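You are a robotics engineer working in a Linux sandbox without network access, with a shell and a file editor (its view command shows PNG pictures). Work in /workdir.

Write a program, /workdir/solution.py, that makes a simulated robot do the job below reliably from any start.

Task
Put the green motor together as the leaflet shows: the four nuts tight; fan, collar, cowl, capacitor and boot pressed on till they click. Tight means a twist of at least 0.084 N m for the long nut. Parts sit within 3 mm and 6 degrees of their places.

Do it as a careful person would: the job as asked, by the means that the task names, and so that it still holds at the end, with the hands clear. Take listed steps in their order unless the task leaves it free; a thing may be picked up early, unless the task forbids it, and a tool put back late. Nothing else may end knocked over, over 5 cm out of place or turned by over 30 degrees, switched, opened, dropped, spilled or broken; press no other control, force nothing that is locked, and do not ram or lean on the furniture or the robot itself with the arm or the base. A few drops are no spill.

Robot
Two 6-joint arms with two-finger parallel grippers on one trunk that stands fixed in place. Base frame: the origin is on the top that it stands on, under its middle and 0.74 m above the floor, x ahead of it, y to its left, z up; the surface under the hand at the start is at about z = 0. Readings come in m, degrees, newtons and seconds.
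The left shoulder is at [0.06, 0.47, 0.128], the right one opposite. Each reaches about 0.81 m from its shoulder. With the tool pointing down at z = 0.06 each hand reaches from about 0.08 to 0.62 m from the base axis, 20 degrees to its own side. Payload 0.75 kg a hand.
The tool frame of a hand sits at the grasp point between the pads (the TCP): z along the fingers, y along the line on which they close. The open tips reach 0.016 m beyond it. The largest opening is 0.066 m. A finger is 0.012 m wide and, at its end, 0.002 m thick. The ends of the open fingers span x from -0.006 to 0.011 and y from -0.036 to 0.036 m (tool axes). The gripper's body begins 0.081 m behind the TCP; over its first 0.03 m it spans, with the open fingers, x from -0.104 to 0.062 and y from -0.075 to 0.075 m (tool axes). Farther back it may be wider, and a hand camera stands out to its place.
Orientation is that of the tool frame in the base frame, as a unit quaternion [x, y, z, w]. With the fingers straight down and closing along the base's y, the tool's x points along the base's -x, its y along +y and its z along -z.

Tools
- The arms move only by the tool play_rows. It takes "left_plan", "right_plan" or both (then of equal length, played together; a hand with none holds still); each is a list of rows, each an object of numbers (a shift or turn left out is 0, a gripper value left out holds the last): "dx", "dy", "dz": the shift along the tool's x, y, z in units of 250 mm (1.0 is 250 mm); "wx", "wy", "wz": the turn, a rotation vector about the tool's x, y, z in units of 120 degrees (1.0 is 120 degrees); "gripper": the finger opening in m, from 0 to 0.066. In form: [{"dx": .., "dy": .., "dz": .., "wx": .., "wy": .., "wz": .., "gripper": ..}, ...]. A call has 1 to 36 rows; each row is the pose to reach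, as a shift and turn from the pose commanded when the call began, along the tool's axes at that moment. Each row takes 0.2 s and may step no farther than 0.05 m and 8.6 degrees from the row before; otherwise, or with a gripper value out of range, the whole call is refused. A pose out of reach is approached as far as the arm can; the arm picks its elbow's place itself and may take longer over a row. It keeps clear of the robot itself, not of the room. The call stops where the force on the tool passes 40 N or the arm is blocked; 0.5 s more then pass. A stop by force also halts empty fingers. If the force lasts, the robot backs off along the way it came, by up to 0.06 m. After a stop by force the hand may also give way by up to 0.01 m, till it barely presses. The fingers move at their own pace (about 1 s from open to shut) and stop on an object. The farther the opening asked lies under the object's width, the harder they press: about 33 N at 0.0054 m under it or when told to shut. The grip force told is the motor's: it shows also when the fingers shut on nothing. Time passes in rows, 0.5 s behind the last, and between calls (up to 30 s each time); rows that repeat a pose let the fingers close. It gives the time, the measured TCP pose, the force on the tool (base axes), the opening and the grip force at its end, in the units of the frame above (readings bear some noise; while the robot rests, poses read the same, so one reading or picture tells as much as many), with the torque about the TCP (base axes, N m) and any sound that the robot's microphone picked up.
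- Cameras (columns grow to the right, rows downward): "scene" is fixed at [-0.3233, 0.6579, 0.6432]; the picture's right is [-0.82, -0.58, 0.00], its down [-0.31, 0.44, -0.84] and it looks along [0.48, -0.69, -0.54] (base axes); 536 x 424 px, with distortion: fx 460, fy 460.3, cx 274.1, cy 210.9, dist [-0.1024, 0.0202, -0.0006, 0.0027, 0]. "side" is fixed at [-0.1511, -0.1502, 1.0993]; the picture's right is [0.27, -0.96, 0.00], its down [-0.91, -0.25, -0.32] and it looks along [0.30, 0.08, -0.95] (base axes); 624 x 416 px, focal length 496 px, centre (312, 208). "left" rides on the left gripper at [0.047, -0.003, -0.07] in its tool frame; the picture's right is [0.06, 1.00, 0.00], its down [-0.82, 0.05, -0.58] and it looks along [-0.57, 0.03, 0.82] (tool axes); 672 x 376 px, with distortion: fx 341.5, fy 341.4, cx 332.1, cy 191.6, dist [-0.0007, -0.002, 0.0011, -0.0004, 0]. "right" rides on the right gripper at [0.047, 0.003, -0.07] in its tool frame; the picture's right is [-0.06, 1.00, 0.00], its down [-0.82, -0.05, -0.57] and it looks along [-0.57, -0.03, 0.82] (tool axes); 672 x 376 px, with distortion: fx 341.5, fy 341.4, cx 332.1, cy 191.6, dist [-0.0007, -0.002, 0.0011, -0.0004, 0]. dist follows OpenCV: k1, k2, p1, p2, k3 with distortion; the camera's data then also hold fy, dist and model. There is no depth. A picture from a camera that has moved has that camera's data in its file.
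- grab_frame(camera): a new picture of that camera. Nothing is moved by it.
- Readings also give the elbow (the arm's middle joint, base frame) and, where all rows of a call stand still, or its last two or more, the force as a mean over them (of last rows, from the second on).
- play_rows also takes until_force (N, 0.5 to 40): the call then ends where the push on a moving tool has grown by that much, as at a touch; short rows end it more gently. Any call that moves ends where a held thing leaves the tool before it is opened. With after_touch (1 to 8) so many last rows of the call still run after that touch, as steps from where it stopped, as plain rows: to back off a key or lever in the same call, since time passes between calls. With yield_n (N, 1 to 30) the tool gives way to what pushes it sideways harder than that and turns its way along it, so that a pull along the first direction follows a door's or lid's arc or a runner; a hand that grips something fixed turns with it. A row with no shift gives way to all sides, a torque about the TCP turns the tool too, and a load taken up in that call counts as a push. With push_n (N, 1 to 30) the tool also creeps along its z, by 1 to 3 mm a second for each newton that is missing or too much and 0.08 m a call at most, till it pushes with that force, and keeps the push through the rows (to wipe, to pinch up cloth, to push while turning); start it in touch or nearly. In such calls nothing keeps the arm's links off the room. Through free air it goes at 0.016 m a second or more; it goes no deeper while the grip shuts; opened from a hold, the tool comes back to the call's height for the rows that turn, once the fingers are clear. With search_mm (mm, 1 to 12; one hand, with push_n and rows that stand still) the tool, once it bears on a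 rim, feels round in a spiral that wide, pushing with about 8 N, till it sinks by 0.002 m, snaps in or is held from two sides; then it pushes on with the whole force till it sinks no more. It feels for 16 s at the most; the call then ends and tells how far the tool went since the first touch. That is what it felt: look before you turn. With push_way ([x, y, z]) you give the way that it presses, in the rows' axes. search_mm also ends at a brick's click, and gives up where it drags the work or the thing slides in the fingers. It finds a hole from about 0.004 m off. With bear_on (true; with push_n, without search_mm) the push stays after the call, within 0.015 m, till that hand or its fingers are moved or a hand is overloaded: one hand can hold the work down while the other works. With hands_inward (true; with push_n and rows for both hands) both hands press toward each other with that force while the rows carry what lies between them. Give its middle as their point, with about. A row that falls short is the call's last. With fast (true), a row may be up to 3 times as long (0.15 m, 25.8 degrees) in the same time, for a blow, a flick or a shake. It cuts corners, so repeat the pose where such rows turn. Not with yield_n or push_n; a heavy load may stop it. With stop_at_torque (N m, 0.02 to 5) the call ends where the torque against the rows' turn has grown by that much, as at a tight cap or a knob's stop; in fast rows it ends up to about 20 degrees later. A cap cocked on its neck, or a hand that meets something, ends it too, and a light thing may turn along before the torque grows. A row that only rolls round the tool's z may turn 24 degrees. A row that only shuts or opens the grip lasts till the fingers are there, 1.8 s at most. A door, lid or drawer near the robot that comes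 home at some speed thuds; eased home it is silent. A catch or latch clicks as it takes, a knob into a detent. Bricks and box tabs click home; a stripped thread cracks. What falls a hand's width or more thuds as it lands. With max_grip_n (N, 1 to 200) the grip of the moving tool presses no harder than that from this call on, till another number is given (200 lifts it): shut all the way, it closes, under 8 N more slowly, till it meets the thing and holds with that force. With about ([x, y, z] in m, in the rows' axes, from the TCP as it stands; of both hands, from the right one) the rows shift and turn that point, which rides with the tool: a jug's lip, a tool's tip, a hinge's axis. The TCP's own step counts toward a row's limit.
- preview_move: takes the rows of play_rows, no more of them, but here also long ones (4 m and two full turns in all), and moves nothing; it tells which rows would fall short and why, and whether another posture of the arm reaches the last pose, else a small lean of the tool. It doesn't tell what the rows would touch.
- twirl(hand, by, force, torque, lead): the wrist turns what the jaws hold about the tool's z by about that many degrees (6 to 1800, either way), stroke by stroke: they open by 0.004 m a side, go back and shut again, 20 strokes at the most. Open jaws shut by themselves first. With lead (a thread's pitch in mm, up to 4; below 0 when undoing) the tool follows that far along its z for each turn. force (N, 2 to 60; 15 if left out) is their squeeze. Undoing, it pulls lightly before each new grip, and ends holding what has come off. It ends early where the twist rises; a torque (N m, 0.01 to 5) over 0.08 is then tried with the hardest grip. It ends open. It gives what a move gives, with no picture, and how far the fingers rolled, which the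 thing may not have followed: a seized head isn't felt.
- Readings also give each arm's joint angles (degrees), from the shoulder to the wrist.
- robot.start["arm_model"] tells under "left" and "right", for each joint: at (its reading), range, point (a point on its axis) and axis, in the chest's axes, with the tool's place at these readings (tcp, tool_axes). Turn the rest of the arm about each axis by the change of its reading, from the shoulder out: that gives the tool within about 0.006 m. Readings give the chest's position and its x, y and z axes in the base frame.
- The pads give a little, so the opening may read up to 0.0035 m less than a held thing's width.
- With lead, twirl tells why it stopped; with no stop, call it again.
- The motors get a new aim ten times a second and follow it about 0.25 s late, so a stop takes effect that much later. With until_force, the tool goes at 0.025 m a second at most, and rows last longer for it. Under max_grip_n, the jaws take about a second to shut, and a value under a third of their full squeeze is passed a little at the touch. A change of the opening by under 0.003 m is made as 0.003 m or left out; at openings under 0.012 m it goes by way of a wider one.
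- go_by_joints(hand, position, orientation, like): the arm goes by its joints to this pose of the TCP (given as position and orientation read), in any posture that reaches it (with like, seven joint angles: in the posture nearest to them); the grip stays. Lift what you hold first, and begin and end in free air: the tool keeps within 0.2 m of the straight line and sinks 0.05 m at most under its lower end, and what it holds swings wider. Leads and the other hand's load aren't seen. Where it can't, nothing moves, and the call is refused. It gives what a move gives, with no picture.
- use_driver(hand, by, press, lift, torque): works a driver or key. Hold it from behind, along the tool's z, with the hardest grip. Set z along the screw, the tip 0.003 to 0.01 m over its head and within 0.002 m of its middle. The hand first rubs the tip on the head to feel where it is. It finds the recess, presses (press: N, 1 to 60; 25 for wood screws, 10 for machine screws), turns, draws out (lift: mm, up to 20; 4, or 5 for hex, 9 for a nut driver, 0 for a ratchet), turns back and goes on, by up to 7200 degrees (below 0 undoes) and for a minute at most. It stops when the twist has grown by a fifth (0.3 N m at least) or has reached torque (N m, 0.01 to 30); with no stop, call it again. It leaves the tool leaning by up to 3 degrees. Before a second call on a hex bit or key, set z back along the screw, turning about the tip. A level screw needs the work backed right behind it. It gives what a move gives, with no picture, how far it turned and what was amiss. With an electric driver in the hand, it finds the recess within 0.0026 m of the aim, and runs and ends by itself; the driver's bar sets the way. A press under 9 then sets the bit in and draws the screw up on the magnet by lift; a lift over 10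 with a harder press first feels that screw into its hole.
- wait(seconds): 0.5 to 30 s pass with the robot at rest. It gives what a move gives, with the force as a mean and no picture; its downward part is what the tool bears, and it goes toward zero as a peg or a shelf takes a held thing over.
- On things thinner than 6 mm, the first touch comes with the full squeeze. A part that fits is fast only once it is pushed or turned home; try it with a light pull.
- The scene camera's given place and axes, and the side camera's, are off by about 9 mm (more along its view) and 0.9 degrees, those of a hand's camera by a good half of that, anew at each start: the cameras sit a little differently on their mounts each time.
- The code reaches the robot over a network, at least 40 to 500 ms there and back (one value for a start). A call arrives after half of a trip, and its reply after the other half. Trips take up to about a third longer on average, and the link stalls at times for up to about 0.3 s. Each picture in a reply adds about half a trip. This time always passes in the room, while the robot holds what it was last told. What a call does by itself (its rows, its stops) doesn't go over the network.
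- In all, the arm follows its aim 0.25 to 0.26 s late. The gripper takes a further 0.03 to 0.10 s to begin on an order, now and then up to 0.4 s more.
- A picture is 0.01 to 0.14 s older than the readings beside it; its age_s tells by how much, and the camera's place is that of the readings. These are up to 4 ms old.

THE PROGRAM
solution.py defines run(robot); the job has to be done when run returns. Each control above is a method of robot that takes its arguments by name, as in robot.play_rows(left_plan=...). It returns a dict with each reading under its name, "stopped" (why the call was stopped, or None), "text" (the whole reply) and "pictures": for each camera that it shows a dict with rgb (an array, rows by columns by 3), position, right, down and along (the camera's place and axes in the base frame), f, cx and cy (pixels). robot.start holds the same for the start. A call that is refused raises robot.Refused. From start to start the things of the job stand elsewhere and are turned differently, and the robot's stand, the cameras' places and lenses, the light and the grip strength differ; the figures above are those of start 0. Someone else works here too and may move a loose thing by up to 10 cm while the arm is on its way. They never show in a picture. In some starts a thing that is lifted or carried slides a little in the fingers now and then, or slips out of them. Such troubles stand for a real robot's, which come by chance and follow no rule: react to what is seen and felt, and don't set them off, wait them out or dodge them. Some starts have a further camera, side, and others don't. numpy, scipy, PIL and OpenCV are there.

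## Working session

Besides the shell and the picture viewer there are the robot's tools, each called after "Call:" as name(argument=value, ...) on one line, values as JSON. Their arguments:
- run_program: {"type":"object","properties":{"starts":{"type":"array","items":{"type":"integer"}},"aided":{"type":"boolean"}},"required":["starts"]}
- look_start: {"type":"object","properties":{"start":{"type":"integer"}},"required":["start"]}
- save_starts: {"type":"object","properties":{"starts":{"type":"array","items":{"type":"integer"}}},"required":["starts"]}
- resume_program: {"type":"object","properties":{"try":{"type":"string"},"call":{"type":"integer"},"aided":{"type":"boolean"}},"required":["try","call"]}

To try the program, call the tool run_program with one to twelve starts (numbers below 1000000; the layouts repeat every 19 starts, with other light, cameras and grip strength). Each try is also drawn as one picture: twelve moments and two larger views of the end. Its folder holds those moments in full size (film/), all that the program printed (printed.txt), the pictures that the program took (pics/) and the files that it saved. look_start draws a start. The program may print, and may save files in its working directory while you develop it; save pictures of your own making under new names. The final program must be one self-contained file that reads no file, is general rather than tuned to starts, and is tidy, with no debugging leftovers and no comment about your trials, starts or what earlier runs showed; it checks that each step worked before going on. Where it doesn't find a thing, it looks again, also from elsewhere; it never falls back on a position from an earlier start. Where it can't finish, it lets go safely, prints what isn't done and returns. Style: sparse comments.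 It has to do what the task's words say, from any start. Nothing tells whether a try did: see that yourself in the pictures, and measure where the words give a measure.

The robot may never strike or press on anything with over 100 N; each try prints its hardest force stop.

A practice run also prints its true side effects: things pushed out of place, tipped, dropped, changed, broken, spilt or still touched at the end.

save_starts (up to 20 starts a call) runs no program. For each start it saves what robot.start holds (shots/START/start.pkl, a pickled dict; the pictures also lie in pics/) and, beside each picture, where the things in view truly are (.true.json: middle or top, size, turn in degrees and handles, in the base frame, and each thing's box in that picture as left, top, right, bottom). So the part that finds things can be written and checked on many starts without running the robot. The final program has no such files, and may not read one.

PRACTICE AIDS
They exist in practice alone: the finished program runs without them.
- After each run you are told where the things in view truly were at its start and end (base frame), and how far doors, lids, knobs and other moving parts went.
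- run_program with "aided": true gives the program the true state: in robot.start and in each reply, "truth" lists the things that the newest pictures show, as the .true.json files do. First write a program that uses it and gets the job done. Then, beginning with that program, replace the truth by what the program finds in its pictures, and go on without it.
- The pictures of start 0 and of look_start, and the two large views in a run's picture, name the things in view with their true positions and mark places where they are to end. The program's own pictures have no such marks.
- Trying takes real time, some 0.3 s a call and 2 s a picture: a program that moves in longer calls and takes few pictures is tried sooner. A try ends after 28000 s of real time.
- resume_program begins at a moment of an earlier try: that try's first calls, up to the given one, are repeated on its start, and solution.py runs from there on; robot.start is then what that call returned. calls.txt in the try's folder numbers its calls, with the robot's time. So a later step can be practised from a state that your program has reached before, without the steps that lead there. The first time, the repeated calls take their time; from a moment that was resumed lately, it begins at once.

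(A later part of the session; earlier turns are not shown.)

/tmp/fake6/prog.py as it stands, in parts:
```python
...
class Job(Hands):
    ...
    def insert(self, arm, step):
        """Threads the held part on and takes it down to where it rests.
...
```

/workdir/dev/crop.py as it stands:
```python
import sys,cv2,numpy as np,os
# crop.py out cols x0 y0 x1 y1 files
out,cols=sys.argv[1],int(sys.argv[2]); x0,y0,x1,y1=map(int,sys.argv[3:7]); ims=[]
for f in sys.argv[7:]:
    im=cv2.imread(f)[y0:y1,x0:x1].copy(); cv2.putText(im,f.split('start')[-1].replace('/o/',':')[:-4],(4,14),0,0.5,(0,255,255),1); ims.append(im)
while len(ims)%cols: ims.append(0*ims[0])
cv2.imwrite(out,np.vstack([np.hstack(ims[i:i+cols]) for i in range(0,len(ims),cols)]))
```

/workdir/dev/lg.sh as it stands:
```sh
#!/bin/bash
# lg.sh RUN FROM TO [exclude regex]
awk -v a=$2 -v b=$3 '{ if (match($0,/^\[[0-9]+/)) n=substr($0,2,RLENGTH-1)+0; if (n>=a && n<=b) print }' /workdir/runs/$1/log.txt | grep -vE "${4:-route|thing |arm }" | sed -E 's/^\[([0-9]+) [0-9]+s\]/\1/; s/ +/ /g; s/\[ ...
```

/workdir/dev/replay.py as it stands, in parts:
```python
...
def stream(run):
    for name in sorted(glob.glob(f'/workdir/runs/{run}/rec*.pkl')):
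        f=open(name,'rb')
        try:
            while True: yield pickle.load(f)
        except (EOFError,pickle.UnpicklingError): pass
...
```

```bash
cd /workdir; for s in 62 75 77 82; do echo "== $s"; awk '/===== dust seal/{on=1} /===== spacer/{on=0} on' runs/031_start$s/log.txt | grep -E "fork|wiggled|touch|push|checked|truth" | tail -12 | sed -E 's/ +/ /g; s/\[ /[/g; s/ \]/]/g' | cut -c1-130; done; bash dev/lg.sh 031_start62 220 250 "view|thing |arm |leeway|settle|route" 170; echo; bash dev/lg.sh 031_start72 215 240 "view|thing |arm |leeway|settle|route" 170; echo;  bash dev/lg.sh 031_start82 770 800 "view|thing |arm |leeway|settle|route" 170
```

```text
== 62
[278 442s] truth black dust seal [139, -20, 190] z [0.186, 0.194] yaw 35.0 tilt 1 
[280 446s] truth black dust seal [139, -18, 180] z [0.172, 0.187] yaw 31.0 tilt 19 
[287 462s] checked dust seal None None [0.19 0.15 48.14 0. 0. 121.75]
[287 462s] truth black dust seal [140, -19, 179] z [0.171, 0.187] yaw 31.0 tilt 21 
[304 487s] fork 166.92 176.13 [1.6 4.3 7.]
[305 491s] wiggled 0.5 [139.93 -18.93 197.55] [-0.1 -1.2 0.2]
[306 495s] wiggled 0.75 [139.63 -18.61 196.54] [0.2 0.2 -0.2]
[307 498s] wiggled 1.0 [139.93 -19.53 196.24] [-0.1 -0.8 -0.4]
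[309 503s] touch 129.7 13.6 [-0.04 0.11 -53.17] [-0.2 -2.4 7.6]
[310 505s] push 14 129.7 [0.05 0.11 -53.18] [0.3 1. 19.9]
[316 512s] checked dust seal 0.69 0.98 [-0. -0. -0.12 0. 0. 121.75]
[316 512s] truth black dust seal [140, -20, 134] z [0.13, 0.138] yaw -5.0 tilt 0 
== 75
[228 411s] truth black dust seal [140, -20, 189] z [0.185, 0.194] yaw -151.0 tilt 1 
[230 413s] truth black dust seal [140, -19, 181] z [0.176, 0.186] yaw -150.0 tilt 5 
[234 418s] checked dust seal None None [0.24 -0.03 44.75 0. 0. -60.68]
[234 418s] truth black dust seal [140, -19, 178] z [0.171, 0.185] yaw -153.0 tilt 16 
[246 440s] fork 163.98 171.96 [0.4 1.1 1.4]
[247 444s] wiggled 0.5 [144.9 -19.18 192.46] [0.8 -0.3 0.9]
[248 448s] wiggled 0.75 [144.93 -19.37 192.06] [0.7 -0.9 0.2]
[249 452s] wiggled 1.0 [143.78 -19.86 191.95] [-0.5 -2. -1.1]
[251 456s] touch 130.38 13.3 [-0.05 -0.63 -49.56] [0.6 -3. 8.1]
[252 458s] push 14 130.38 [-0.13 -0.54 -49.57] [0.5 -0.2 20.7]
[258 465s] checked dust seal 0.71 0.98 [0.09 0.03 -0.34 0.03 0.02 -60.67]
[258 465s] truth black dust seal [140, -20, 134] z [0.13, 0.138] yaw -155.0 tilt 0 
== 77
[261 482s] truth black dust seal [140, -21, 189] z [0.184, 0.193] yaw -125.0 tilt 1 
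[263 486s] truth black dust seal [140, -19, 180] z [0.174, 0.187] yaw -124.0 tilt 9 
[267 492s] checked dust seal None None [0.2 -0.08 48.23 -0. -0. -27.88]
[267 492s] truth black dust seal [140, -19, 179] z [0.17, 0.187] yaw -126.0 tilt 20 
[287 519s] fork 166.56 176.79 [0.4 3.2 8.6]
[288 523s] wiggled 0.5 [137.01 -17.15 196.08] [-0.4 -1.9 0.6]
[289 527s] wiggled 0.75 [136.81 -17.68 196.09] [0.1 -0.7 -0.3]
[290 531s] wiggled 1.0 [135.89 -17.66 196.06] [-0.9 -2.1 -1.]
[292 536s] touch 130.24 13.8 [-1.48 0.5 -52.27] [0. -5. 5.]
[293 538s] push 14 130.24 [-1.48 0.59 -52.27] [1.1 -0.5 16.1]
[299 546s] checked dust seal 0.83 1.0 [0.13 -0.05 -0.61 -0.09 0.07 -27.87]
[299 546s] truth black dust seal [140, -20, 134] z [0.13, 0.138] yaw -136.0 tilt 0 
== 82
[822 544s] truth black dust seal [189, -21, 189] z [0.185, 0.193] yaw -26.0 tilt 179 
[824 548s] truth black dust seal [189, -21, 181] z [0.174, 0.188] yaw -31.0 tilt 165 
[830 564s] checked dust seal None None [0.05 0.09 48.44 0. 0. -3.08]
[830 564s] truth black dust seal [189, -21, 179] z [0.171, 0.187] yaw -31.0 tilt 158 
[839 588s] fork 165.0 176.69 [1.9 2.6 6.8]
[840 592s] wiggled 0.5 [184.47 -17.65 198.01] [0.6 0.8 2.4]
[841 595s] wiggled 0.75 [181.14 -18.23 197.47] [0.1 -2.1 0.4]
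[842 599s] wiggled 1.0 [182.09 -19.47 196.41] [-0.9 -1.8 0.8]
[844 604s] touch 129.86 13.8 [0.65 0.04 -51.09] [-2. -3.4 5.6]
[845 606s] push 14 129.99 [0.67 -0.02 -50.95] [-0.5 -2.5 17.2]
[851 613s] checked dust seal 0.64 0.99 [0. -0. 0.74 0. 0. -3.09]
[851 613s] truth black dust seal [190, -20, 134] z [0.13, 0.138] yaw -26.0 tilt 180 
227 probe 17.2 3.7
229 pinch 19.15 19.6 0.1
229 closed dust seal 19.6 0.1 [-1.66 1.42 19.39]
231 feel dust seal 0.5 0.25 0.49 [0.96 0.24 -0.39 0.14 -0.53 0.33]
231 feel dust seal 1.2 0.33 0.53 [1.41 0.21 -6.91 0.36 -1.19 1.6]
231 feel dust seal 3.5 0.49 0.99 [1.33 1.96 -31.1 2.13 2.68 -6.04]
231 feel dust seal 2 0.66 1.0 [0.72 2.24 -38.11 3.7 2.33 -7.12]
231 feel dust seal 1 0.65 1.0 [0.79 2.28 -38.48 4.33 1.66 -6.82]
231 deliver 3.53 120 [68.39 26.96 50.51 25.22 110.3 68.65]
234 feel dust seal 0.5 0.1 0.01 [1.18 -1.5 0.13 -1.26 -0.73 0.86]
234 feel dust seal 1.2 0.17 0.01 [-3.24 -7.25 9.52 -8.14 3.69 -0.75]
234 feel dust seal 3.5 0.29 0.11 [-8.28 -17.86 -20.92 -21.84 10.7 -3.48]
234 feel dust seal 2 0.3 0.09 [-8.47 -18.47 -26.76 -18.71 9.17 -3.06]
234 feel dust seal 1 0.28 0.1 [-9.03 -18.15 -22.39 -21.98 11.13 -4.55]
234 feel dust seal 2 0.26 0.77 [23.78 39.89 15.96 48.65 -32.08 16.12]
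234 feel dust seal 2 0.26 0.09 [-8.87 -14.88 -2.83 -12.76 7.02 -6.12]
234 feel dust seal 2 0.21 0.8 [22.57 39.34 20.98 47.68 -34.69 13.47]
234 feel dust seal 2 0.25 0.02 [-6.08 -19.55 19.84 -32.66 13.88 5.15]
234 feel dust seal 2 0.27 0.87 [24.07 45.32 26.86 56.8 -40.17 11.02]
234 feel dust seal 2 0.27 0.25 [-27.89 -47.36 54.72 -90.97 37.39 -14.8]
235 TROUBLE the dust seal has slipped out of the fingers 
240 ===== dust seal cpu 114 real 1526
240 seek ['dust seal'] right [104.78 -181.49 215.] 1011.28
242 found dust seal Kind [-27.05 -78.19 0.] -0.13 0.84 0.93
250 plan dust seal right 8.56 [-26.98 -78.23 0.01] tilt 28.01 [114.15 12.51 123.43 -42.89 34.85 -91.84]

222 probe 18.1 3.9
224 pinch 19.15 19.2 0.1
224 closed dust seal 19.2 0.1 [3.67 -0.47 18.27]
226 feel dust seal 0.5 0.08 0.12 [-0.52 -0.81 -1.37 0.29 0.04 -0.01]
226 feel dust seal 1.2 0.08 0.25 [-0.19 -2.46 -3.29 2.85 0.49 -0.19]
226 feel dust seal 3.5 0.57 0.94 [0.52 -7.02 -25.22 -15.35 -2.63 -0.33]
226 feel dust seal 2 0.88 0.95 [-0.11 -1.37 -35.49 -0.5 -0.1 -0.15]
226 deliver 1.68 330 [73.2 12.4 70.19 0.09 97.13 3.51]
228 feel dust seal 0.5 0.13 0.03 [-0.85 1.68 0.1 1.55 0.59 -0.06]
228 feel dust seal 1.2 0.14 0.37 [-2.22 6.39 9.73 6.1 1.6 -1.72]
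228 feel dust seal 3.5 0.18 0.3 [-6.88 28.98 11.06 39.19 7.98 -4.03]
228 feel dust seal 2 0.2 0.36 [-2.51 6.31 9.52 4.8 1.65 -2.14]
228 feel dust seal 1 0.14 0.36 [-2.97 7.69 6.99 7.68 2.29 -1.04]
228 feel dust seal 2 0.22 0.11 [3.26 -20.17 11.43 -33.32 -5.67 -0.48]
228 feel dust seal 2 0.17 0.41 [-5.79 21.93 19.15 38.45 8.65 -4.07]
228 feel dust seal 2 0.26 0.09 [4.44 -21.23 18.64 -44.59 -7.29 1.71]
228 feel dust seal 2 0.19 0.43 [-5.97 25.2 13.78 43.16 9.77 -2.99]
228 feel dust seal 2 0.32 0.06 [7.74 -36.41 39.82 -77.97 -12.42 3.01]
228 feel dust seal 2 0.14 0.43 [-5.85 28.66 8.62 46.43 9.31 -0.42]
229 TROUBLE the dust seal has slipped out of the fingers 
234 ===== dust seal cpu 131 real 1667
234 seek ['dust seal'] left [205.87 104.46 215.] 1416.35
236 found dust seal Kind [51.49 -167.56 0.] -0.12 0.82 0.91
239 plan dust seal right 2.98 [51.7 -167.62 0.01] tilt 0.01 [92.4 5.21 127.94 0.11 46.95 2.55]

772 plan dust seal right 2.9 [20.3 -167.85 -0.04] tilt 0.06 [97.4 6.22 126.31 -0.59 47.56 -2.29]
780 probe 18.6 5.2
782 pinch 19.15 19.6 0.8
782 closed dust seal 19.6 0.8 [2.17 -2.59 17.01]
784 feel dust seal 0.5 0.09 0.02 [-0.18 -1.25 -0.89 -0.15 -0.14 0.06]
784 feel dust seal 1.2 0.1 0.0 [-0.22 -1.43 -2.88 2.33 0.51 1.06]
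784 feel dust seal 3.5 0.08 0.33 [2.77 -9.35 12.13 2.19 0.59 -3.21]
784 feel dust seal 2 0.08 0.0 [0.05 -3. -2.07 3.3 0.53 0.47]
784 feel dust seal 1 0.1 0.01 [-0.22 -1.74 -2.03 1.53 0.31 0.22]
784 feel dust seal 2 0.11 0.0 [-0.12 -1.97 -2.56 -13.24 -2.07 1.54]
784 feel dust seal 2 0.05 0.18 [1.05 -5.16 7.75 25.25 4.89 -0.19]
784 feel dust seal 2 0.02 0.17 [3.41 -14.07 -4.6 -47.84 -10.22 -1.97]
784 feel dust seal 2 0.07 0.19 [1.04 -2.57 6.01 48.93 10.39 -1.68]
784 feel dust seal 2 0.03 0.19 [3.46 -16.85 -0.85 -58.31 -11.67 -0.6]
784 feel dust seal 2 0.08 0.23 [1.1 -3.11 7.6 85.23 17.56 -1.55]
785 TROUBLE the dust seal has slipped out of the fingers 
789 wide dust seal 0.14 0.67 0.95 [21.19 1.32 1.73 -0.27 -1. 0.34]
790 ===== dust seal cpu 162 real 1888
```

```bash
cd /workdir; export OMP_NUM_THREADS=1; python - <<'E'
import sys,numpy as np
sys.path.insert(0,'dev'); import replay
for i,r in enumerate(replay.stream('031_start75')):
    if 243<=i<=252:
        n,kw,d=r
        rows=kw.get('right_plan')
        print(i,n,rows and len(rows),rows and np.round([250*rows[-1][k] for k in('dx','dy','dz')],1),d.get('right_position'),d.get('right_contact_force'),d.get('right_grip_width'),d.get('stopped'))
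    if i>252: break
E
bash dev/lg.sh 031_start75 234 246 "thing |arm |leeway|route" 150;  grep -h "probe\|closed dust" runs/030_*/log.txt runs/031_*/log.txt | sed -E 's/^\[[0-9]+ [0-9]+s\] //; s/closed dust seal/cl/; s/ +/ /g' | paste -sd' ' | sed 's/probe/\n/g' | paste -sd'|' | fold -w 230
```

```text
243 play_rows 1 [ 0.5 -0.9  0.2] [0.1439, -0.0211, 0.2053] [-0.2, 1.7, 0.2] 0.0234 None
244 grab_frame None None None None None None
245 play_rows 1 [0. 0. 0.] [0.1438, -0.022, 0.2051] [-0.6, -0.6, -0.8] 0.0133 None
246 play_rows 7 [ 1.2 -1.5 12.5] [0.1459, -0.0225, 0.1976] [0.4, 1.1, 1.4] 0.0133 None
247 play_rows 15 [0. 0. 0.] [0.1448, -0.0237, 0.1941] [0.8, -0.3, 0.9] 0.0133 None
248 play_rows 15 [0. 0. 0.] [0.1448, -0.0239, 0.1937] [0.7, -0.9, 0.2] 0.0133 None
249 play_rows 15 [0. 0. 0.] [0.1437, -0.0244, 0.1936] [-0.5, -2.0, -1.1] 0.0133 None
250 play_rows 12 [-1.8  0.1 42.1] [0.1441, -0.0204, 0.1563] [-0.7, -1.0, 1.5] 0.0133 None
251 play_rows 3 [-2.   2.4  4.8] [0.1441, -0.0204, 0.1562] [0.6, -3.0, 8.1] 0.0133 None
252 play_rows 6 [ 4.8  0.3 13.6] [0.144, -0.0204, 0.1562] [0.5, -0.2, 20.7] 0.0133 None
234 view 234 right shield 0.70/0.5/0.8 | block 0.90/1.0/1.0 | t seal 0.11/0.6/0.5 X0
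234 along dust seal 0.61 174.25 None 130.19
234 checked dust seal None None [0.24 -0.03 44.75 0. 0. -60.68]
234 truth black dust seal [140, -19, 178] z [0.171, 0.185] yaw -153.0 tilt 16 
234 ===== press dust seal cpu 126 real 1604
236 view 236 right shield 0.71/0.5/1.0 | block 0.92/1.0/1.0 | t seal 0.57/0.9/0.6
238 view 238 right shield 0.70/0.5/1.0 | block 0.91/1.0/1.0 | t seal 0.55/0.9/0.7
239 settle 0 [-1.12 -0.59 1.97 0.77 -0.02 0.25]
240 settle 1 [0.92 1.22 2.26 1.1 -0.49 0.21]
241 settle 2 [-1.21 -1.14 -0.56 0.49 0.04 0.15]
242 settle 3 [-0.03 -1.17 -0.36 0.4 -0.25 0.13]
243 settle 4 [0.19 0.12 -0.25 0.74 -0.28 -0.49]
244 view 244 right shield 0.71/0.4/1.0 | block 0.89/1.0/1.0 | t seal 0.51/0.9/0.9 X0
244 settle 0 [0.16 0.25 -0.13 0.75 -0.29 -0.5]
246 fork 163.98 171.96 [0.4 1.1 1.4]
| 17.9 3.0 cl 19.5 0.8 [ 2.34 -0.68 17.38] | 17.7 3.0 cl 19.2 1.7 [ 3.01 0.51 17.83] | 18.6 4.8 cl 19.5 1.0 [ 2.28 0.92 16.16] | 17.9 4.9 cl 19.5 0.7 [ 2.98 0.31 16.78] | 18.1 3.1 cl 19.4 0.9 [ 2.16 0.06 17.37] | 18.0 3.2 cl 19.4 
0.8 [ 2.79 0.62 17.84] | 15.4 25.4 cl 19.6 0.7 [-2.46 1.76 19.15] | 17.8 4.8 cl 19.2 0.7 [ 2.69 -0.43 17.35] | 18.2 3.5 cl 19.5 0.7 [ 7.09 -0.89 20.13] | 13.9 21.7 cl 19.4 0.8 [ 8.62 -0.35 17.8 ] | 18.2 3.5 cl 19.5 0.6 [ 1.24 1.06
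 19.43] | 18.1 3.7 cl 19.2 1.8 [ 0.01 1.22 16.42] | 17.2 3.7 cl 19.6 0.1 [-1.66 1.42 19.39] | 17.6 0.5 | 17.2 0.5 | 17.4 0.0 cl 19.6 0.2 [-3.88 3.74 19.62] | 18.1 3.9 cl 19.2 0.1 [ 3.67 -0.47 18.27] | 18.1 2.9 cl 19.2 1.4 [ 2.65 0
.64 16.9 ] | 17.4 4.0 cl 19.5 0.4 [ 3.49 -0.11 19.22] | 17.9 3.1 cl 19.2 0.7 [ 2.56 -1.33 17.32] | 17.6 3.7 cl 19.4 0.5 [ 3.25 0.07 18.88] | 18.0 3.5 cl 19.6 1.2 [ 3.23 -0.96 17.78] | 18.2 3.8 cl 19.2 0.8 [ 1.84 -0.66 17.03] | 17.
9 4.4 cl 19.4 0.8 [ 3.57 0.14 17.54] | 17.5 4.1 cl 19.6 1.0 [ 0.46 -0. 17.24] | 16.8 0.3 | 14.0 21.6 cl 19.2 1.1 [ 8.57 0.41 19.78] | 18.2 3.8 cl 19.5 0.7 [10.6 0.64 18.72] | 18.6 5.2 cl 19.6 0.8 [ 2.17 -2.59 17.01] | 18.2 4.1 cl 
19.3 0.6 [ 2.1 -0.11 18.48]
```

```bash
cd /workdir; python dev/crop.py v/a.png 4 500 230 900 560 runs/031_start72/o/{221,226}.jpg runs/031_start62/o/{226,231}.jpg runs/031_start82/o/{779,784}.jpg runs/031_start72/o/{24[5-9],25[0-2]}.jpg 2>&1 | tail -1; ls runs/031_start72/o runs/031_start82/o | awk '($1>="215" && $1<"255")||($1>"770" && $1<"790")' | tr '\n' ' '
```

```text
216.jpg 218.jpg 221.jpg 226.jpg 228.jpg 233.jpg 236.jpg 239.jpg 241.jpg 243.jpg 245.jpg 250.jpg 252.jpg 775.jpg 777.jpg 779.jpg 784.jpg 789.jpg 
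```

```bash
cd /workdir; ls; wc -l src/*.py; ls v/ | head
```

```text
__pycache__
data
dev
pics
runs
shots
solution.py
src
start0
v
   183 src/a_base.py
   178 src/b_shapes.py
   176 src/c_parts.py
   263 src/d_view.py
   314 src/e_world.py
   360 src/f_arm.py
   337 src/g_scene.py
   311 src/h_hand.py
   389 src/i_job.py
    85 src/z_dev.py
  2596 total
a.png
b.png
b1.png
b2.png
c.png
scene0.png
scene1.png
scene2.png
side0.png
side1.png
```

```bash
cd /workdir; cat src/g_scene.py
```

```text
# ---------------------------------------------------------------- looking about

LOOSE = (BLOCK, ROTOR, SHIELD, COWL, FAN, BOOT, CAPACITOR, BEARING, SLINGER, SEAL, COLLAR, SPACER, NUT)


class Bench:
    """Both arms and what they know of the bench."""

    def __init__(self, robot):
        self.robot = robot
        self.world = World()
        self.arms = [Arm(robot, side, self.world.filter) for side in SIDES]
        self.left, self.right = self.arms
        self.housing = self.cup = None
        self.lens, self.random = {}, np.random.default_rng(0)
        for kind in LOOSE + (NUT,) * 3:
            self.world.add(kind, pose(), "lost")

    def outward(self, arm, point):
        return heading(point[:2] - arm.chain.shoulder[:2])

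    def park(self, arm):
        home = arm.chain.tool(arm.home)
        if norm((arm.tool - home)[:3, 3]) > 30:
            self.travel(arm, home)

    def travel(self, arm, goal, grip=None, skip=()):
        """Takes a hand to a pose round whatever is in the way."""
        other = self.arms[arm is self.left]
        if norm((other.tool - goal)[:3, 3]) < 380 and not other.held:
            self.park(other)
        stretches = Room(self.world, skip).route(arm, goal, max(arm.width, grip or 0))
        if stretches is None:
            raise Trouble("no free way for the %s hand" % arm.side)
        rows = [row for stretch in stretches for row in arm.paced(stretch, 20 if arm.load > 0.3 else 28)]
        arm.follow(rows or [arm.chain.joints(goal)], grip)

    def look(self, arm, discover=True):
        view = arm.picture()
        view.gripped = arm.held and self.feel(view)
        self.study(view, discover)
        return view

    def feel(self, view):
        """Fits the held part in a picture, also where it has slid or swung; tells whether it was found."""
        arm, best = view.arm, None
        kind, view.screens = arm.held.kind, view.screens[:1]
        others = self.world.in_front(view, kind, arm.seen)
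        pivot = inverse(arm.grip) @ pose((kind.pad, 0, TIP - 4))

        def spread_of(slip, slide, swing):
            own = variances(slip, 0.4, slip, 0.5, swing, min(swing, 5))
            return transfer(pivot) @ own @ transfer(pivot).T + variances(0, 0, slide, 0, 0, 0)

        def fitted(start, *spread):
            """A fit with its merit; a part does not climb in the fingers, and a long slide needs a clear picture."""
            fit = locate(view, kind, start, spread_of(*spread), others)
            move = view.camera[:3, :3] @ (carry(fit.place, kind.middle) - carry(arm.seen, kind.middle))
            fit.merit = fit.score * (move[2] < 6) - 0.12 * ramp(norm(move), 2, 6)
            note("feel", kind.name, spread[0], fit.score, fit.paint, step_between(arm.grip, arm.mount @ fit.place))  # dev
            return fit

        for k, spread in enumerate(((0.5, 0.4, 1), (1.2, 3, 4), (3.5, 4, 14), (2, 3, 8), (1, 1.5, 3))):
            fit = fitted(best.place if k > 2 else arm.seen, *spread)
            if best is None or fit.merit > 0 and fit.score > best.score + (0.08 if k < 3 else 0.04):
                best = fit
            if best.score > 0.72:
                break
        for swing in (25, -25, 50, -50, 75, -75) * (best.score < 0.5 or kind is ROTOR.lying):
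            fit = fitted(arm.seen @ pivot @ pose(axes=ry(swing)) @ inverse(pivot), 2, 3, 10)
            if fit.merit > 0.44 and fit.score > best.score:
                best = fit
        note_fit(view, arm.held, best)  # dev
        if best.merit > 0.44:
            arm.seen = best.place
        arm.aim(view)
        return best.merit > 0.44

    def study(self, view, discover=True):
        """Brings everything that a picture shows up to date."""
        world = self.world
        view.clutter = world.shapes(view, world.present())
        distance = lambda thing: norm(thing.middle - view.camera[:3, 3])
        for thing in sorted(world.present(), key=lambda t: distance(t) / t.kind.size):
            kind, middle = thing.kind, carry(inverse(view.camera), thing.middle)
            size = kind.size * view.focal[0] / distance(thing)
            if kind is LEAFLET or thing in view.fits or middle[2] < 20 or size < 9 or not view.inside(view.project(middle), -size):
                continue
            loose = thing.state == "loose"
            if loose and thing.fallen and kind.twin and size > 22:
                world.either_way(view, thing)
            fit = world.match(view, thing)
            shown = fit.count > 20 and (fit.share > 0.25 or fit.count > 50)
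            good = shown and (fit.support > 0.55 and fit.merit > (0.9 if thing.missed else 0.72) if loose else fit.score > 0.55)
            good = good and world.accept(view, thing, fit)
            if not good and loose and fit.share > 0.5 and size > 22:
                wide = world.match(view, thing, variances(4, 4, 2, 1, 1, 5))
                note("wide", kind.name, fit.score, wide.score, wide.merit, step_between(thing.pose, view.camera @ wide.place))  # dev
                if wide.merit > 0.95 and wide.share > 0.5:
                    world.filter.reset(thing, STANDING + variances(0, 0, 1, 0, 0, 0))
                    fit, good = wide, world.accept(view, thing, wide)
            if good:
                view.fits[thing], thing.missed = fit, False
                sight = lambda eye: unit(eye - thing.middle)
                if thing.glimpse is None or fit.merit > 0.9 and size > 13 and sight(thing.glimpse) @ sight(view.camera[:3, 3]) < 0.96:
                    thing.glimpse, thing.last = None, thing.middle
            elif loose and fit.share > 0.8 and size > 13:
                world.miss(thing)
            if loose and shown and fit.merit < 0.95:
                view.doubts[thing] = fit.merit
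            note_fit(view, thing, fit)  # dev
        if discover:
            self.find_more(view)
        note_view(self, view)  # dev

    @contextmanager
    def recall(self, view):
        """Puts an earlier picture where the arm is now known to have stood."""
        arm, now = view.arm, view.arm.q
        arm.stand(view.q)
        arm.aim(view)
        yield view
        arm.stand(now)

    def find_more(self, view):
        world = self.world
        (block,), (rotor,) = world.of(BLOCK), world.of(ROTOR)
        for fit in world.discover(view, STAND)[:1] if rotor.missed else ():
            world.put(block, BLOCK, upright(view.camera @ fit.place))
            world.accept(view, block, fit)
            world.put(rotor, ROTOR, shifted(block.pose, ROTOR_IN_BLOCK * UP), variances(2, 2, 0.3, 1, 1, 0.1))
            note("found stand", block.pose[:2, 3], fit.score, fit.paint)  # dev
        for kind in filter(self.lacking, LOOSE):
            gone = [t for t in world.of(kind) if t.missed and t.last is not None]
            stances = ([kind] * (kind not in (BLOCK, ROTOR) or not rotor.missed) + [kind.lying] * bool(gone)
                       + [kind.inverted] * any(t.fallen for t in gone))
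            found = [(fit, stance) for stance in filter(None, stances) for fit in world.discover(view, stance)]
            for fit, stance in sorted(found, key=lambda pair: -pair[0].merit):
                self.enter(view, stance, fit)

    def enter(self, view, kind, fit):
        """Books a fit as a part that is lacking, also in place of another that suits the picture less."""
        world, place = self.world, view.camera @ fit.place
        place = upright(place, world.ground(place[:3, 3]) * (kind.size < 35))
        gap = lambda thing: norm((thing.pose - place)[:2, 3])
        beaten = [t for t, merit in view.doubts.items() if gap(t) < 0.3 * (kind.width + t.kind.width) and merit < fit.merit - 0.12]
        taken = Room(world, beaten + [t for t in world.things if t.missed]).points - place[:3, 3]
        mistakes = sum(other is kind and norm(carry(place, kind.middle) - spot) < 8 for other, spot in world.decoys)
        sight = view.camera[:3, 3] - carry(place, kind.middle)
        if unit(sight)[2] < 0.5 or kind.size * view.focal[0] / norm(sight) < (10 if kind.on_side else 8):
            return
        if fit.merit < 0.8 + 0.15 * mistakes or norm(taken[np.abs(taken[:, 2] - 10) < 8, :2], axis=1).min() < 0.3 * kind.width + 2:
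            return
        for thing in beaten:
            note("beaten", thing.kind.name, view.doubts[thing])  # dev
            thing.state, thing.missed = "lost", True
        for thing in sorted((t for t in world.of(kind) if t.missed), key=lambda t: 20 if t.last is None else norm(t.last - place[:3, 3]))[:1]:
            note("found", kind.name, type(kind).__name__, place[:3, 3], heading(place[:, 0]), fit.score, fit.paint)  # dev
            world.put(thing, kind, place, glimpse=view.camera[:3, 3])
            view.doubts.pop(thing, None)
            if fit.merit < 0.95:
                view.doubts[thing] = fit.merit
            if world.accept(view, thing, fit):
                view.fits[thing] = fit

    def calibrate(self, arm):
        """Learns the errors of an arm from its fingers and from views of the housing."""
        world, views, mounted = self.world, [], 0
        for bearing, radius, level in ((77, 300, 270), (60, 300, 290), (92, 300, 290), (75, 220, 330), (75, 370, 290)):
            self.travel(arm, arm.station(bearing, radius, level, 5), OPEN)
            view = self.lens[arm.side] = arm.picture()
            if not mounted:
                arm.mount = inverse(arm.nominal.tool(arm.q)) @ view.told
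                mounted += world.calibrate_mount(view)
                arm.aim(view)
            fit = next((f for f in world.discover(view, HOUSING) if f.score > 0.66), None) if not self.housing else None
            if fit:
                place = upright(view.camera @ fit.place)
                place = place @ pose(axes=rz(-90 * round(heading(place[:, 0]) / 90)))
                self.housing = world.add(HOUSING, place, "fixed", variances(30, 30, 0.1, 0.05, 0.05, 10))
                fit = world.match(view, self.housing)
            elif self.housing:
                fit = max((world.match(view, self.housing, variances([spread] * 3, [spread / 10] * 3))
                           for spread in (0, 3, 8)), key=lambda f: f.score)
            note("first look", arm.side, mounted, fit and fit.score)  # dev
            if mounted and fit and fit.score > 0.66 and world.accept(view, self.housing, fit):
                break
        else:
            raise Trouble("the housing was not found")
        centre = self.housing.pose[:3, 3]
        yaw = self.outward(arm, centre)
        for back, level, roll, tilt in ((75, 225, 0, 0), (45, 215, 45, 10), (45, 215, -45, 10), (125, 220, 0, 20)):
            self.travel(arm, pose(centre - around(back, yaw + roll) + level * UP, pointing(yaw + roll, tilt)))
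            views.append(self.look(arm, discover=False))
        return views

    def find_cup(self, views):
        spots = [self.housing.pose @ pose(around(CUP_RADIUS, angle)) for angle in range(0, 360, 90)]
        merits = np.zeros(4)
        for view in views:
            for i, spot in enumerate(spots):
                place = inverse(view.camera) @ spot
                fit = locate(view, CUP, place, variances(0.7, 0.7, 0.7, 0.3, 0.3, 0.3), self.world.in_front(view, CUP, place))
                merits[i] += fit.count * (fit.score - 0.5)
        note("cup", merits)  # dev
        if merits.max() < 10:
            raise Trouble("the capacitor's cup was not found")
        self.cup = self.world.add(CUP, spots[merits.argmax()], "fixed")
        self.world.filter.reset(self.cup, variances(0.4, 0.4, 0.3, 0.05, 0.05, 0.05), self.housing)

    def find_leaflet(self, views):
        """Places the leaflet where its border has paper inside and something darker outside."""
        share = np.linspace(-1, 1, 9)
        border = np.array([(210 * s, 0) for s in share[1:-1]] * 2 + [(210 * w, 130 + 110 * s) for w in (-1, 1) for s in share])
        inward = np.array([(0, 1)] * 14 + [(1, 0)] * 9 + [(-1, 0)] * 9)
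        board = np.array([(0, 1, 0), unit((135, 0, 265))])

        def pixels(view, poses, own):
            flat = (own[:, 0] + 1j * own[:, 1]) * np.exp(1j * np.radians(poses[:, 2:])) + poses[:, :1] + 1j * poses[:, 1:2]
            seen = carry(inverse(view.camera), np.dstack([flat.real, flat.imag, own[:, 2] + 0 * flat.real]))
            return np.where(seen[..., 2:] > 30, view.project(seen), -9).astype(np.float32)

        def merit(poses, depth):
            total = np.zeros(len(poses))
            for view in views:
                light = ramp(view.tones[2] * (view.tones[1] < 0.3), 1.1, 1.3)
                layers = np.float32(np.dstack([light, ~view.cover(view.screens, 4)]))
                for batch in np.array_split(np.arange(len(poses)), 12):
                    inner, outer = (cv2.remap(layers, pixels(view, poses[batch], (border + by * inward) @ board), None,
                                              cv2.INTER_NEAREST) for by in (depth, -depth))
                    total[batch] += ((inner - outer)[..., 0] * (inner * outer)[..., 1]).sum(1)
            return total

        poses = np.mgrid[220:520:10.0, -220:221:12.0, -24:25:4.0].reshape(3, -1).T
        best = poses[merit(poses, 11).argmax()]
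        poses = best + np.mgrid[-16:17:2.0, -18:19:3.0, -5:5.1:1.0].reshape(3, -1).T
        merits = merit(poses, 4)
        x, y, yaw = poses[merits.argmax()]
        note("leaflet", x, y, yaw, merits.max())  # dev
        if merits.max() > 10:
            self.world.add(LEAFLET, pose((x, y, 0), rz(yaw)), "fixed")

    def survey(self):
        for arm in self.arms:
            arm.sync()
        for arm in self.arms:
            arm.follow(arm.paced(np.linspace(arm.joints, arm.home, 30)), OPEN)
        views = []
        for arm in (self.right, self.left):
            views += self.calibrate(arm)
            self.park(arm)
        for view in views:
            view.camera = view.arm.chain.tool(view.q + view.arm.deviation(view.q)) @ view.arm.mount
        self.find_cup(views)
        self.find_leaflet(views)
        for view in views:
            with self.recall(view):
                self.study(view)
        self.seek(LOOSE, views)

    def watch(self, point, count=3, distances=(60, 110)):
        """Gives pictures of a point, each from another side."""
        used = []
        for _ in range(count):
            room, options = Room(self.world), []
            for arm, yaw, back in itertools.product(self.arms, range(0, 360, 20), distances):
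                axes = pointing(yaw, 5)
                tool = pose(point - axes @ (-back / 1.6, 0, back), axes)
                if not arm.held and arm.reach(tool) is not None and room.clearance(tool, OPEN) > 12:
                    camera = tool @ arm.mount
                    hidden_share = screened([(t.kind.solids, inverse(camera) @ t.pose) for t in self.world.present()],
                                            carry(inverse(camera), point + around(14, range(0, 360, 45), 3))).mean()
                    novelty = min([abs(wrap(yaw - other)) for other in used] + [70])
                    options.append((norm((tool - arm.tool)[:3, 3]) / 5 + back / 3 + 100 * hidden_share - 2 * novelty, yaw, arm, tool))
            if not options:
                return
            _, yaw, arm, tool = min(options, key=lambda option: option[0])
            used.append(yaw)
            self.travel(arm, tool, OPEN)
            yield self.look(arm)

    def confirm(self, thing):
        """Takes a closer look at a thing that has been seen only once."""
        for _ in self.watch(thing.middle, 2, (100, 140)):
            if thing.glimpse is None or thing.missed:
                return
        self.world.miss(thing)

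    def lacking(self, kind):
        return any(thing.missed for thing in self.world.of(kind))

    def coverage(self, view, spots):
        """How well a picture would show a small thing at each of these spots."""
        seen = carry(inverse(view.camera), spots)
        pixels = view.project(seen)
        shown = view.inside(pixels, 20) & (seen[:, 2] > 50)
        mask = view.cover(view.screens + self.world.shapes(view, [t for t in self.world.present() if t.kind.height > 20]), 12)
        shown[shown] = ~mask[tuple(pixels[shown].astype(int).T[::-1])]
        return shown * ramp(norm(seen, axis=1), 460, 300) * ramp((view.camera[2, 3]) / norm(seen, axis=1), 0.55, 0.8)

    def seek(self, kinds, views=(), most=16):
        """Looks at what has been seen least of the bench till all things of these kinds are found."""
        spots = np.mgrid[-130:445:12.0, -528:529:12.0, 8:9].reshape(3, -1).T
        unseen = np.where(cKDTree(Room.FIXED).query(spots)[0] > 15, 1.0, 0.0)
        for view in views:
            unseen *= 1 - 0.85 * self.coverage(view, spots)
        for _ in range(most):
            wanted = [kind for kind in kinds if self.lacking(kind)]
            if not wanted:
                return True
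            likely = np.where((np.abs(spots[:, 1]) < 420) & (spots[:, 0] < 390), 1.0, 0.2)
            for thing in self.world.things:
                if thing.kind.base in wanted and thing.missed and thing.last is not None:
                    away = norm((spots - thing.last)[:, :2], axis=1)
                    likely += 20 * np.exp(-(away / 110) ** 4) + 4 * np.exp(-(away / 220) ** 2)
            options, room = [], Room(self.world)
            for arm in [arm for arm in self.arms if not arm.held]:
                view = copy.copy(self.lens[arm.side])
                view.screens = [(fingers(OPEN), inverse(arm.mount))]
                grid = itertools.product(range(-5, 135, 15), range(140, 540, 65), (-60, 0, 60))
                for bearing, radius, roll in list(grid) + self.random.uniform(-1, 1, 3) * (7, 30, 25):
                    tool = arm.station(bearing, radius, 215 + 45 * self.lacking(ROTOR), -10, roll)
                    if arm.reach(tool) is not None and norm(tool - arm.tool) > 15 and room.clearance(tool, OPEN) > 22:
                        view.camera = tool @ arm.mount
                        gain = (likely * unseen * self.coverage(view, spots)).sum()
                        options.append((gain / (1 + norm((tool - arm.tool)[:3, 3]) / 900), arm, tool))
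            _, arm, tool = max(options, key=lambda option: option[0])
            note("seek", [k.name for k in wanted], arm.side, tool[:3, 3], _)  # dev
            self.travel(arm, tool, OPEN)
            unseen *= 1 - 0.85 * self.coverage(self.look(arm), spots)
        return False


def upright(place, level=0.0):
    return pose((*place[:2, 3], level), rz(heading(place[:, 0])))
```

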